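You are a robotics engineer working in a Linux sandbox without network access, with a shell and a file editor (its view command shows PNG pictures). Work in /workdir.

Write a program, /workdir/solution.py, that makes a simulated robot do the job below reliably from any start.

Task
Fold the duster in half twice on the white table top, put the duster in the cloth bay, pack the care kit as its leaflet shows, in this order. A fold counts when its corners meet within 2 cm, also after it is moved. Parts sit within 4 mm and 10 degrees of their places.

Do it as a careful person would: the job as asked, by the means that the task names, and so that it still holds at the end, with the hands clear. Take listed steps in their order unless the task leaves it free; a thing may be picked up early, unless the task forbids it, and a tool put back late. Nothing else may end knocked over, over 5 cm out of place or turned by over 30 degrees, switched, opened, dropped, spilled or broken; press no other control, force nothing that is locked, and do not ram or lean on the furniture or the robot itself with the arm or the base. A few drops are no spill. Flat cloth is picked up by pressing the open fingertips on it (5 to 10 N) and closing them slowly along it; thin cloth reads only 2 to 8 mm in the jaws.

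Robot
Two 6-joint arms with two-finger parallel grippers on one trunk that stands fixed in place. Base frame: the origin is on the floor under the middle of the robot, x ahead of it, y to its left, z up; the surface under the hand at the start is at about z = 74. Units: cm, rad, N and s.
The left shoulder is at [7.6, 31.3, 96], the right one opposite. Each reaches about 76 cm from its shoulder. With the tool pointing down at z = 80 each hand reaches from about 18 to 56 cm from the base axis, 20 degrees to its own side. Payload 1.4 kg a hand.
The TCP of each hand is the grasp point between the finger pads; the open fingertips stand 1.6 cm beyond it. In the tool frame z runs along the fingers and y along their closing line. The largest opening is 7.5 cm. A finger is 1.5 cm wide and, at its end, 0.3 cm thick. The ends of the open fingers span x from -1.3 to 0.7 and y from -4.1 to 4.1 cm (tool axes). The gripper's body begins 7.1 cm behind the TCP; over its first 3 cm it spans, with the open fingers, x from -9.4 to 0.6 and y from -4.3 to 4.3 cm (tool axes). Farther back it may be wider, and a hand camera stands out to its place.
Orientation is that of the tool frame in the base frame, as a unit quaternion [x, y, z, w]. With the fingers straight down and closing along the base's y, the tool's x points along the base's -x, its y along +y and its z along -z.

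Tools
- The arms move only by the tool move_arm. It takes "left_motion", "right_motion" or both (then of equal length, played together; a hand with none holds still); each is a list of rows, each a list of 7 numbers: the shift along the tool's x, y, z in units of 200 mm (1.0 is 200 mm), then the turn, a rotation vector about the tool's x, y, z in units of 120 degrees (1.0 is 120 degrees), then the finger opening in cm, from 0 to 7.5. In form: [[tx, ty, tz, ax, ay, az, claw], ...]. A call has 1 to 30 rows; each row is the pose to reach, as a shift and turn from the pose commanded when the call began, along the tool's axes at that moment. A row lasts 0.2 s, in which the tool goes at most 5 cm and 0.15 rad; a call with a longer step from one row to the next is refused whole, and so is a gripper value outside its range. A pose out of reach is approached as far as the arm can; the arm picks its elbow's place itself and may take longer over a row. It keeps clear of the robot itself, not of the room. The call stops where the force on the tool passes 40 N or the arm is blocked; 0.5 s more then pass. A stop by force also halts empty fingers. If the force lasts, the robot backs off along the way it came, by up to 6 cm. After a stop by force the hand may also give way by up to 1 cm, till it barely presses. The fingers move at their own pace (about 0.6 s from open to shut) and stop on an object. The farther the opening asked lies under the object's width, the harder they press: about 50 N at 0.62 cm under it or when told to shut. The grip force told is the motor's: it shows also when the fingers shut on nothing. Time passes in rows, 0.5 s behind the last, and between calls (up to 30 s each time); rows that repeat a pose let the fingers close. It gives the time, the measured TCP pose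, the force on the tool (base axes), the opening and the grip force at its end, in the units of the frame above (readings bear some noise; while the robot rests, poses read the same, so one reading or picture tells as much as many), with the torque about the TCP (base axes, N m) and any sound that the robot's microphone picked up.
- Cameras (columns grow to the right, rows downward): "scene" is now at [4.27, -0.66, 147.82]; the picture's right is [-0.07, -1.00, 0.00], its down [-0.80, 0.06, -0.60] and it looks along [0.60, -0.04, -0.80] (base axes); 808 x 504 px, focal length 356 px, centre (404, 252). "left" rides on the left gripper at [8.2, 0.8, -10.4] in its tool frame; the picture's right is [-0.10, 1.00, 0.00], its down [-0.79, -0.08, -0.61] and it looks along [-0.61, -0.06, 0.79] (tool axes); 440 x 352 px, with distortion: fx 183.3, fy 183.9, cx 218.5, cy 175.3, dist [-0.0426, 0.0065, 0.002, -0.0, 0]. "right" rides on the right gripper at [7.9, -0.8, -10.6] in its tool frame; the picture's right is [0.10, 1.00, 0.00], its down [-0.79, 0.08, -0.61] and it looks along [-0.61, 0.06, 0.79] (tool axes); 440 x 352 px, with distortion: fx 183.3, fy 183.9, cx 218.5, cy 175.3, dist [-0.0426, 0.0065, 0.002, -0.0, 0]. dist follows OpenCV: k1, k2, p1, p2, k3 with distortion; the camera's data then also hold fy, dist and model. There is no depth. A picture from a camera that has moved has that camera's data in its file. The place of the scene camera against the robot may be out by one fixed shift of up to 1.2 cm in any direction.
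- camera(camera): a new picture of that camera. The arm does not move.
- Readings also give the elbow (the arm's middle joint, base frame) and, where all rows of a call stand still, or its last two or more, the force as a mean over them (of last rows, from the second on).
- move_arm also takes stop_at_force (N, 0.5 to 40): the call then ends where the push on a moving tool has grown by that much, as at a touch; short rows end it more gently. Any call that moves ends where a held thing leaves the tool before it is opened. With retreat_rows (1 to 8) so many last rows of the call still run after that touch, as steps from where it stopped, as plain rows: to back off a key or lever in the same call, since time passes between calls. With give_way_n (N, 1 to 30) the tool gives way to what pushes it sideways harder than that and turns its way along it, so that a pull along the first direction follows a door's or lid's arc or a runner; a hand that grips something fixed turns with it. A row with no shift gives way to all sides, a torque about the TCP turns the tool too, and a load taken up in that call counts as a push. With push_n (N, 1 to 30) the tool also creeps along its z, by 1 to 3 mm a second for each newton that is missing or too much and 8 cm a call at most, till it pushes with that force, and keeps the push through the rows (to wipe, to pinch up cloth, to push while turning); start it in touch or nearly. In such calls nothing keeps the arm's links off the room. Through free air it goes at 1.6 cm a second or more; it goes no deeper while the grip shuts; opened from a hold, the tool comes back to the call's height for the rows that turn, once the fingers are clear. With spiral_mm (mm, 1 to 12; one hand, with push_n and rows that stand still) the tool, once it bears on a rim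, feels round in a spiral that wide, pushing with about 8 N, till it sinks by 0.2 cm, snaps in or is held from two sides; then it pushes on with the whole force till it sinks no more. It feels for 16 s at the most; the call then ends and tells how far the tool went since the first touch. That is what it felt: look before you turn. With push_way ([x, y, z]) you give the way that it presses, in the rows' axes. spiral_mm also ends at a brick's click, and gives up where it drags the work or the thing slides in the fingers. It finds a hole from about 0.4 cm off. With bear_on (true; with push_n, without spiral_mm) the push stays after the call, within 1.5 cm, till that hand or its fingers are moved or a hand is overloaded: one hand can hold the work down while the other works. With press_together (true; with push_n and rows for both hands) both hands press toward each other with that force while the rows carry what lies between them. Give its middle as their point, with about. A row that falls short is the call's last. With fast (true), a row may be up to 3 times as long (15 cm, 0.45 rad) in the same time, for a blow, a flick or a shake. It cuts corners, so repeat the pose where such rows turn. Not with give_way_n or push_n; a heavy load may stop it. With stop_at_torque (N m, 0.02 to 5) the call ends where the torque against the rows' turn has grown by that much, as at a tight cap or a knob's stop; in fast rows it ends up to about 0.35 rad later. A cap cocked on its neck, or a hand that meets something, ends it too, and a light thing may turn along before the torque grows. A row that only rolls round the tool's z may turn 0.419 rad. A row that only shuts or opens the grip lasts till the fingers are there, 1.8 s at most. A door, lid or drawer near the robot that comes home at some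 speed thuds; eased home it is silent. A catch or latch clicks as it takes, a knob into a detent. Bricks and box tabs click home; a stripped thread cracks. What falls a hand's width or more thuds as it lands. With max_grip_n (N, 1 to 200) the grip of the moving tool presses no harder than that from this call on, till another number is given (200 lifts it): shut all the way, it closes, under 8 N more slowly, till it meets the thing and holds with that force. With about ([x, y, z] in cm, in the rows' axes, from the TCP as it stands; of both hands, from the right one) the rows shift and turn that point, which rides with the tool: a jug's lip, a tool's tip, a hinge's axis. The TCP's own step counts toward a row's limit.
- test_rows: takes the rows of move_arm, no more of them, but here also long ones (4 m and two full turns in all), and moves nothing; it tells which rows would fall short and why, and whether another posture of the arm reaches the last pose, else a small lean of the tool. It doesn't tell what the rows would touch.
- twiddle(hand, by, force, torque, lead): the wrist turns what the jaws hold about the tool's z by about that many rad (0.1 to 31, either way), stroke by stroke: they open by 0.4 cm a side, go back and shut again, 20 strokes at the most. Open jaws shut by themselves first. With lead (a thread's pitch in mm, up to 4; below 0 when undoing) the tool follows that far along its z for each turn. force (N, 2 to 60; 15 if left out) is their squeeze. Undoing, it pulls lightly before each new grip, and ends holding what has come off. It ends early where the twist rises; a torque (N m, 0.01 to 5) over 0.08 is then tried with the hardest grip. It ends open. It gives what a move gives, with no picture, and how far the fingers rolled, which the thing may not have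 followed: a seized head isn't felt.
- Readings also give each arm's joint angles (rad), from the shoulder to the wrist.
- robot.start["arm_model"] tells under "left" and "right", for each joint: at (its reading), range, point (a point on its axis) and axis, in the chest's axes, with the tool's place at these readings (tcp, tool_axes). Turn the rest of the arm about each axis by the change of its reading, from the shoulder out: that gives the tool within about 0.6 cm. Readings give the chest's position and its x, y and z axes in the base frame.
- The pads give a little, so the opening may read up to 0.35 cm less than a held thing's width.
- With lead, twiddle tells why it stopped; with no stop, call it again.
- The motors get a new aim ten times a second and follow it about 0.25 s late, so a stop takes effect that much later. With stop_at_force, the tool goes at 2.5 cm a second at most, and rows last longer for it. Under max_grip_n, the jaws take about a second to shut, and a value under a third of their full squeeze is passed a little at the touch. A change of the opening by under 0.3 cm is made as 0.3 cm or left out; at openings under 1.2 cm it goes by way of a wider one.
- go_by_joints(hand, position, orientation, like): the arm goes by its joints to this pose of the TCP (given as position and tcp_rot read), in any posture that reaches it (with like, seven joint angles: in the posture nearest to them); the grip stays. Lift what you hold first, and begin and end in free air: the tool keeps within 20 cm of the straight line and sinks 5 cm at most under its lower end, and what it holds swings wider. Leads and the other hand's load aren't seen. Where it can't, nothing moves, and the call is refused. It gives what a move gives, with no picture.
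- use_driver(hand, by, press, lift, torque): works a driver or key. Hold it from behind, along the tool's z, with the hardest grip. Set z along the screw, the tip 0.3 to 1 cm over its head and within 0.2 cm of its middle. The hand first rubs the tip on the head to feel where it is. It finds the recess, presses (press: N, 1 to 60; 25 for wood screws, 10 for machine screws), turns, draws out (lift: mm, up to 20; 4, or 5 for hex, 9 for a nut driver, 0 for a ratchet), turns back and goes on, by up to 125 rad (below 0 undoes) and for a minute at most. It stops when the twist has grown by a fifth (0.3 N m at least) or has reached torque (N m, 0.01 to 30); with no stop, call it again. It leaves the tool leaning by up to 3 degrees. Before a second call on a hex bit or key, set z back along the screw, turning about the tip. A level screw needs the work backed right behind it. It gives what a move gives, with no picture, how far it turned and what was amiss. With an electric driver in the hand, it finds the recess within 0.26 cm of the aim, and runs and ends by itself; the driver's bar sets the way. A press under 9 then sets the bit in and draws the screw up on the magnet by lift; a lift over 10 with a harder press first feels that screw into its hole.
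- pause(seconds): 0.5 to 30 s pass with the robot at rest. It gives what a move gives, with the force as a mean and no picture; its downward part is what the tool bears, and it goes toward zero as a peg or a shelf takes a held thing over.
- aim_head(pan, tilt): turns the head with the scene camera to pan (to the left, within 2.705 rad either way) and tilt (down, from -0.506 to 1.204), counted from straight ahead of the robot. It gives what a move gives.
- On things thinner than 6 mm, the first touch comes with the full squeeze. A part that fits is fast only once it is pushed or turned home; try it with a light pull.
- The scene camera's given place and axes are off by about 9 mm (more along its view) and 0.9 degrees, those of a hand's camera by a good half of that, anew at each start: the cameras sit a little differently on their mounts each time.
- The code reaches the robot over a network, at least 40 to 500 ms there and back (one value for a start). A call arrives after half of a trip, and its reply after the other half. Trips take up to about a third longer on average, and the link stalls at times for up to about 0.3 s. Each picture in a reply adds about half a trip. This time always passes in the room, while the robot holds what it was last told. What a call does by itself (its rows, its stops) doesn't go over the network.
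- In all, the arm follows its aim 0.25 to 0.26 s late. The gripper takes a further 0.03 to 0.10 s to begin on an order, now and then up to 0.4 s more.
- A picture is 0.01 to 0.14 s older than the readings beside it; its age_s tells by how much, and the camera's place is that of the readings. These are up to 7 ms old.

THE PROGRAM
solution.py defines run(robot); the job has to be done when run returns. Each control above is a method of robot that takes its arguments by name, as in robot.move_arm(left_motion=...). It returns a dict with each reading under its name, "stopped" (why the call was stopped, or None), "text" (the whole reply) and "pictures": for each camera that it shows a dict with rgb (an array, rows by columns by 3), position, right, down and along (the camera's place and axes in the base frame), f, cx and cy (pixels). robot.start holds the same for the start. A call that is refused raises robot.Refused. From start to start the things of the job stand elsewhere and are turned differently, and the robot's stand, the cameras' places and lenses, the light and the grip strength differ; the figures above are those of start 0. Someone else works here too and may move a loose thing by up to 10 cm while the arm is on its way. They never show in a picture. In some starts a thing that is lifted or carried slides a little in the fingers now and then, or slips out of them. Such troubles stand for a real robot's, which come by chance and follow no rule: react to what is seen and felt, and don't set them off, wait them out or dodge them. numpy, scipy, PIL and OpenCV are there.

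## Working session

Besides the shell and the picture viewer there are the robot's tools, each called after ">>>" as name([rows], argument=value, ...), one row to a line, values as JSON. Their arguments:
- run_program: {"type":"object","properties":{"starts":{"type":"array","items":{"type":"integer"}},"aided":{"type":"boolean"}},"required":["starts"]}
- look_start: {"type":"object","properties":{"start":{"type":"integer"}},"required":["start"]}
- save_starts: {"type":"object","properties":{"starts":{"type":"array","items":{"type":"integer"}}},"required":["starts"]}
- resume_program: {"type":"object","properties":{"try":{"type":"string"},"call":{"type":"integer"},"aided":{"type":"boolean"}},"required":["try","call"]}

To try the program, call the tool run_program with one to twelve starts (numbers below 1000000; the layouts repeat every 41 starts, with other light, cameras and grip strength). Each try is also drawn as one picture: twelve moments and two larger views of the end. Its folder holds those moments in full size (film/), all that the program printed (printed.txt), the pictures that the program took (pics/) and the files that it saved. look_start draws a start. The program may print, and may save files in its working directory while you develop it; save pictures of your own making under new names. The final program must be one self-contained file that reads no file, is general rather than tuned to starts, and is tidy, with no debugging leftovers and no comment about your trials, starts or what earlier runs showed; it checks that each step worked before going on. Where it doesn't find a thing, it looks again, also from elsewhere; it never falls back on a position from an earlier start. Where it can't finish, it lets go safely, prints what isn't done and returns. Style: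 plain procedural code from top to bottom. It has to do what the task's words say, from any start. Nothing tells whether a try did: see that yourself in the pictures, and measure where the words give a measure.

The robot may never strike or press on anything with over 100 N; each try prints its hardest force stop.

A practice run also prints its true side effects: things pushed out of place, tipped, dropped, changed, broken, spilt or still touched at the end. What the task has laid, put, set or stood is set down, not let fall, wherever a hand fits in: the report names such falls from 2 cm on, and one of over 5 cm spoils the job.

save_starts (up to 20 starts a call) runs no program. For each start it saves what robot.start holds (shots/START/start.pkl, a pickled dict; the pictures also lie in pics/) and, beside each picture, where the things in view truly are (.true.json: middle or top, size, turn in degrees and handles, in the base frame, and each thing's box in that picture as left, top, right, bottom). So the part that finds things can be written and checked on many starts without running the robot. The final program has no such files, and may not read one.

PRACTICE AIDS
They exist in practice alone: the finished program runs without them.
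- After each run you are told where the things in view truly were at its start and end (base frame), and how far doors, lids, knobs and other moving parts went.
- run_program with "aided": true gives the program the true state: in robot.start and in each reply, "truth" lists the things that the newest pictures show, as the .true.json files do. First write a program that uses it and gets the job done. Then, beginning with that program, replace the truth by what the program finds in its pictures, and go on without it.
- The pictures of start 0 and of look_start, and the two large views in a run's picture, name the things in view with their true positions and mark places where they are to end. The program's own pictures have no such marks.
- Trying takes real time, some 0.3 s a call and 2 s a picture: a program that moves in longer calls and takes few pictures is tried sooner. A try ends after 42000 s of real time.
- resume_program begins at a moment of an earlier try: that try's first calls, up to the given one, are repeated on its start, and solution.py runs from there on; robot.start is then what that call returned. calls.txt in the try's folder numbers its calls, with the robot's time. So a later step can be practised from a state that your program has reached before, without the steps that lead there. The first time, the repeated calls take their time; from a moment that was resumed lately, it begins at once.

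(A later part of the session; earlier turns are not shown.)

View /tmp/m.png

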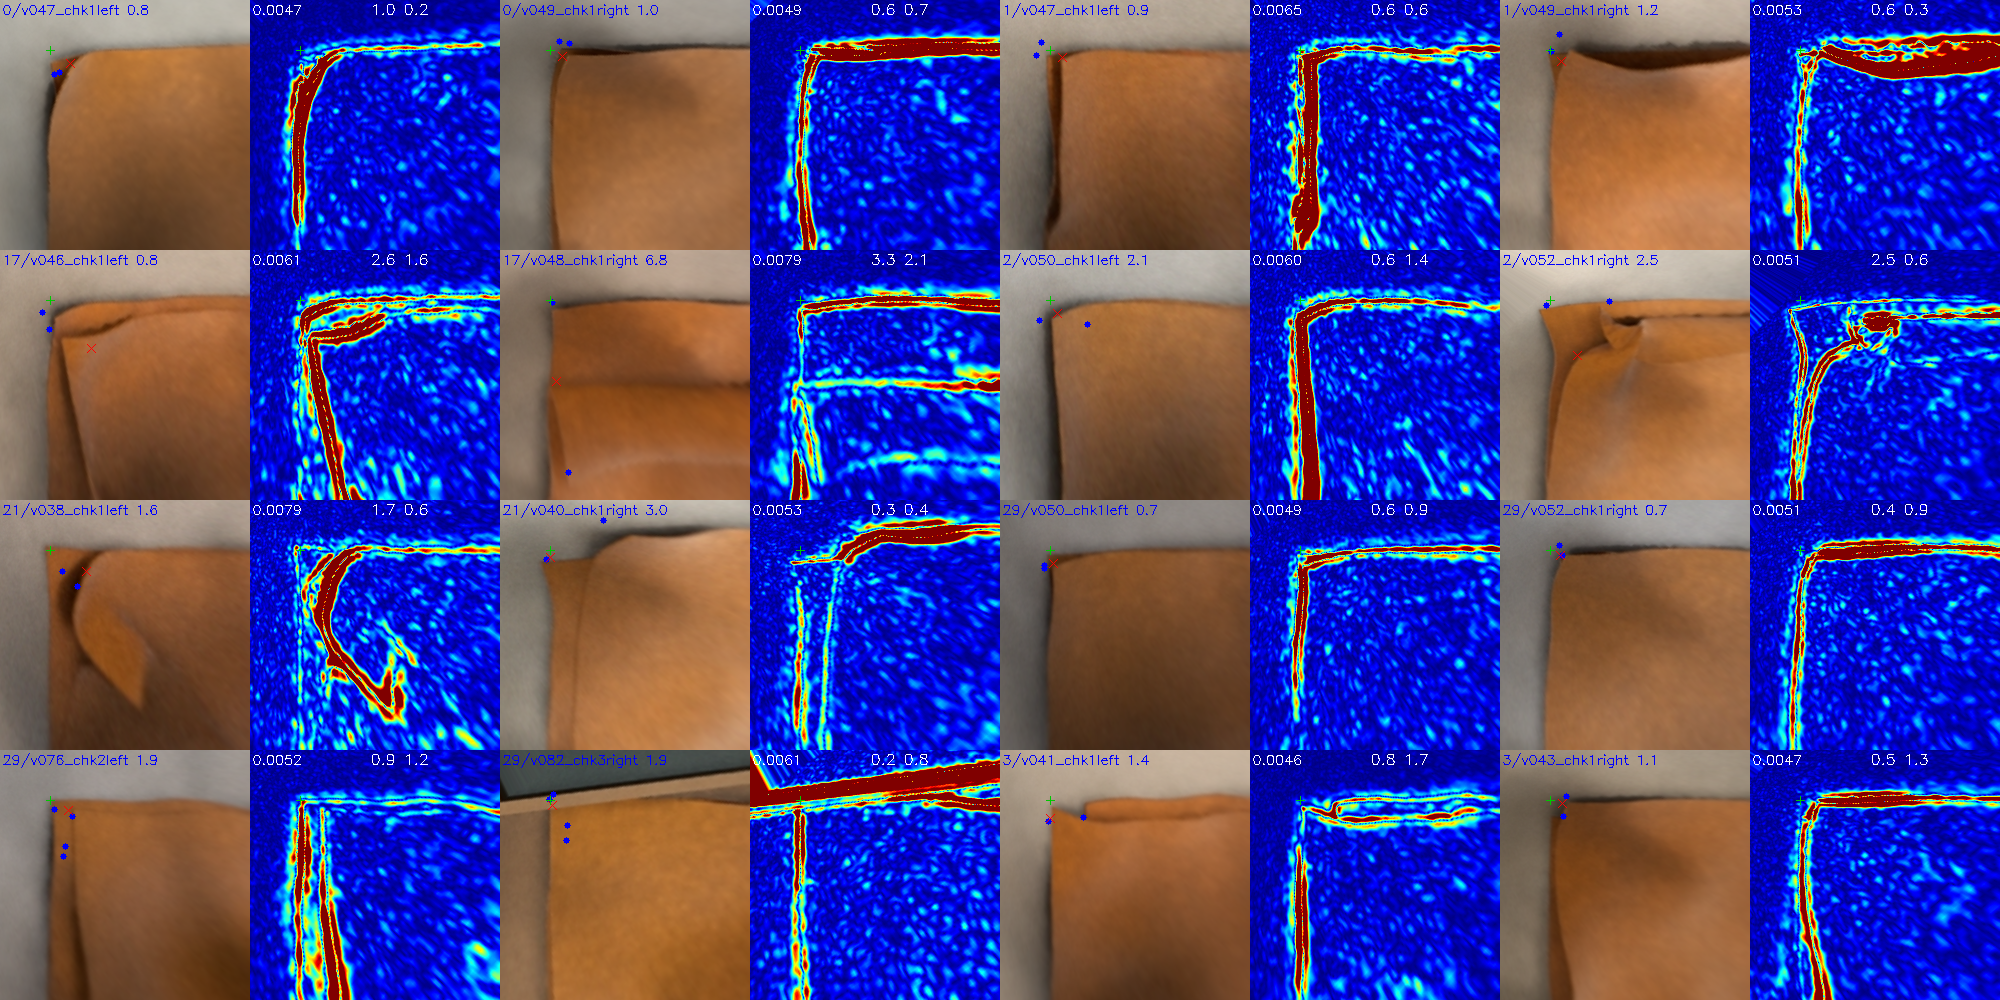

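```bash
cd /workdir/dev && ls && cat mk.sh && wc -l a_core.py b_cal.py c_see.py d_parts.py e_cloth.py f_run.py l2.py
```

```text
a_core.py
a_core_v7.py
b.sh
b_cal.py
build.py
c_see.py
cl0.py
cl1.py
cl2.py
core0.py
core1.py
crop.py
d_parts.py
dbg0.py
dbg1.py
dbg2.py
dbg3.py
dbg4.py
dz.py
e1.py
e10.py
e11.py
e2.py
e3.py
e4.py
e5.py
e6.py
e7.py
e8.py
e9.py
e_cloth.py
e_cloth_old.py
e_cloth_v10.py
e_cloth_v11.py
e_cloth_v12.py
e_cloth_v13.py
e_cloth_v14.py
e_cloth_v14b.py
e_cloth_v15.py
e_cloth_v2.py
e_cloth_v3.py
e_cloth_v4.py
e_cloth_v5.py
e_cloth_v6.py
e_cloth_v7.py
e_cloth_v8.py
e_cloth_v9.py
ed.py
f1.py
f2.py
f_run.py
f_run_v15.py
g0.py
g1.py
g2.py
g3.py
g4.py
g5.py
h0.py
h1.py
h2.py
h3.py
h4.py
i0.py
j0.py
j1.py
j2.py
j3.py
j4.py
j5.py
j6.py
j7.py
j8.py
j9.py
k1.py
k10.py
k11.py
k12.py
k2.py
k3.py
k4.py
k5.py
k6.py
k7.py
k8.py
k9.py
l0.py
l1.py
l2.py
last.sh
lg.sh
m0.py
m1.py
m16.py
m2.py
m3.py
mk.sh
mm.py
mock.py
multi.py
n1.py
n10.py
n11.py
n2.py
n3.py
n4.py
n5.py
n6.py
n7.py
n8.py
n9.py
p1.py
p10.py
p11.py
p12.py
p2.py
p3.py
p4.py
p5.py
p6.py
p7.py
p8.py
p9.py
q0.py
q1.py
q2.py
r.sh
s2.py
s3.py
s4.py
sel.py
show.py
st.py
sum.sh
t10.py
t11.py
t12.py
t13.py
t14.py
t15.py
t16.py
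t2.py
t3.py
t4.py
t5.py
t6.py
t7.py
t8.py
t9.py
t_ik.py
tops.py
u0.py
v1.py
v2.py
vis0.py
vv.py
w1.py
w2.py
w3.py
w4.py
z3.py
zoom.py
zz.py
#!/bin/bash
cd /workdir/dev; cat a_core.py b_cal.py c_see.py d_parts.py e_cloth.py f_run.py dbg2.py dbg3.py dbg4.py "$@" > ../solution.py; python3 -m pyflakes ../solution.py 2>/dev/null | grep -v redefinition | head; python3 -c "import ast;ast.parse(open('../solution.py').read())"
   406 a_core.py
   155 b_cal.py
   304 c_see.py
   670 d_parts.py
   934 e_cloth.py
   109 f_run.py
    25 l2.py
  2603 total
```

```bash
cd /workdir/dev && cat f_run.py l2.py
```

```text
# ---------------------------------------------------------------- the job

CLOTH_STEPS = 90


def start_again(outline):
    """Forgets the folds that have gone wrong, and notes a place where the duster has a free corner."""
    middle, angle, length, width = rectangle_of(outline)
    print("REJECTED", S["folds"], dists())  # DEV
    if S["folds"] == 1:
        S["trailing"] = middle + left_of(heading(angle)) * width / 2 - heading(angle) * length / 2
    else:
        S["trailing"] = open_corner(outline)["tip"]
    was_strip = S["folds"] == 1 and abs(angle) > 1.1 and length > 27 and width < 18
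    S.update(folds=0, chance=0.0)
    if was_strip:
        unfold(outline)


def work_on_duster(outline, losses):
    """Makes the next step with the duster as it lies. Tells whether it lies folded in the bay."""
    folds, (middle, angle, _, _) = S["folds"] * (losses < 4 and not S["askew"]), rectangle_of(outline)
    if folds == 3 and is_in_bay(outline) and is_square(outline) and layers_meet({"right": open_corner(outline)}, 2.0):
        return True
    if folds == 2 and is_square(outline):
        stow(outline)
    elif folds == 1 and is_strip(outline):
        (turn_strip if abs(angle) > 0.2 or middle[0] < 44 else second_fold)(outline)
    elif S["folds"]:
        start_again(outline)
    else:
        S["chance"] += 0.5
        spread_more(outline, S["chance"] + 4 * losses)
    return False


def fold_and_stow():
    """Works on the duster, looking at it before each step, till it lies folded in the bay."""
    S.update({"dice": np.random.default_rng(0), "folds": 0, "askew": False, "chance": 0.0, "last step": "", "trailing": S["zone"]})
    losses = 0
    for _ in range(CLOTH_STEPS):
        try:
            withdraw()
            outline = see_cloth("loop")
            note_duster(outline)
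            each_round(outline)  # DEV
            if work_on_duster(outline, losses):
                S["duster"] = None
                return
            losses = 0
        except LostHold:
            lost()  # DEV
            lay_aside()
            losses += 1
    raise Failed("the duster does not lie folded in the cloth bay")


def get_ready():
    """Finds everything and makes room for the work."""
    survey_things(calibrate())
    S["caddy's first y"] = S["caddy"][0][1]
    choose_zone()
    park(*SIDE)
    note_duster(see_cloth())
    bring_pockets_in_reach()
    park(*SIDE)


def put_caddy_back():
    slide_caddy_sideways(S["caddy's first y"])


def free_hands():
    """After a step that could not be finished: lowers what a hand still holds till it rests, lets go and withdraws."""
    note(S["robot"].pause(seconds=0.5))
    resync(*SIDE)
    for hand in SIDE:
        if S["grip"][hand] < 0.5 and gap(hand) > 0.07:
            straight(hand, at(S["aim"][hand][0], TABLE_Z + 3), step=0.5, stop_at_force=6)
            set_grip([hand], [min(gap(hand) + 2, OPEN)] * 4)
            straight(hand, *raised(S["aim"][hand], 8.0))
    park(*SIDE)


def attempt(what, step, *arguments):
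    """Makes a step of the job. If it fails, frees the hands and says so. Tells whether it is done."""
    try:
        step(*arguments)
        return True
    except (Failed, S["robot"].Refused) as reason:
        print(f"Not done: {what} ({reason}).")
        free_hands()
        return False


def run(robot):
    begin(robot)
    if not attempt("the whole job", get_ready):
        return
    attempt("making room for the duster", clear_zone)
    attempt("folding the duster and putting it in the cloth bay", fold_and_stow)
    for name in 2 * list(PARTS):
        if name not in S["packed"]:
            attempt(f"packing the part '{name}'", pack, name)
    attempt("putting the caddy back", put_caddy_back)
    park(*SIDE)
    print("In the cloth bay:", "the folded duster." if S["duster"] is None else "nothing.", "Packed:", ", ".join(S["packed"]))

def lost():
    import traceback, sys
    print('LOST', gap('left'), gap('right'), [f.name for f in traceback.extract_tb(sys.exc_info()[2])][1:])

def each_round(outline):
    pickle.dump((outline, tr(), gauge()), open('o%03d.pkl' % _N[0], 'wb'))
    _, angle, _, _ = rectangle_of(outline)
    if S['last']['time'] > S.setdefault('limit', S['last']['time'] + LIMIT) + 300 * (S['folds'] > 0 and not S['askew']): raise Failed('time')
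    if S['folds'] == 1 and abs(angle) <= 0.2: print('TURNED', strip_err(heading(angle + math.pi / 2))); mark('turned%d' % _N[0])
    if S['folds'] == 2: mark('packet%d' % _N[0]); print('PACKET')
    if S['folds'] == 3: mark('bay%d' % _N[0]); q = in_caddy_frame(outline) - [BAY_X, 0]; print('INBAY', is_in_bay(outline), q.min(0), q.max(0))

def checked(hand, view, corners, seen, tip):
    S['far'] = corners
    if S['folds'] == 1: S.pop('layers', None)
    sample_view(view, 'chk%d%s' % (S['folds'], hand), heading(S.get('open corner', 0) - math.pi / 4))
    print('MEASURE', S['folds'], hand, seen and '%.1f %.1f' % (norm(tip - seen['tip']), norm(tip - corners[hand]['tip'])))

def oracle(meet):
    if S['folds'] == 1: print('FOLDED', strip_err(heading(0)), meet)
    print('VERDICT', S['folds'], meet, dists())
    return meet

LIMIT = 850
```

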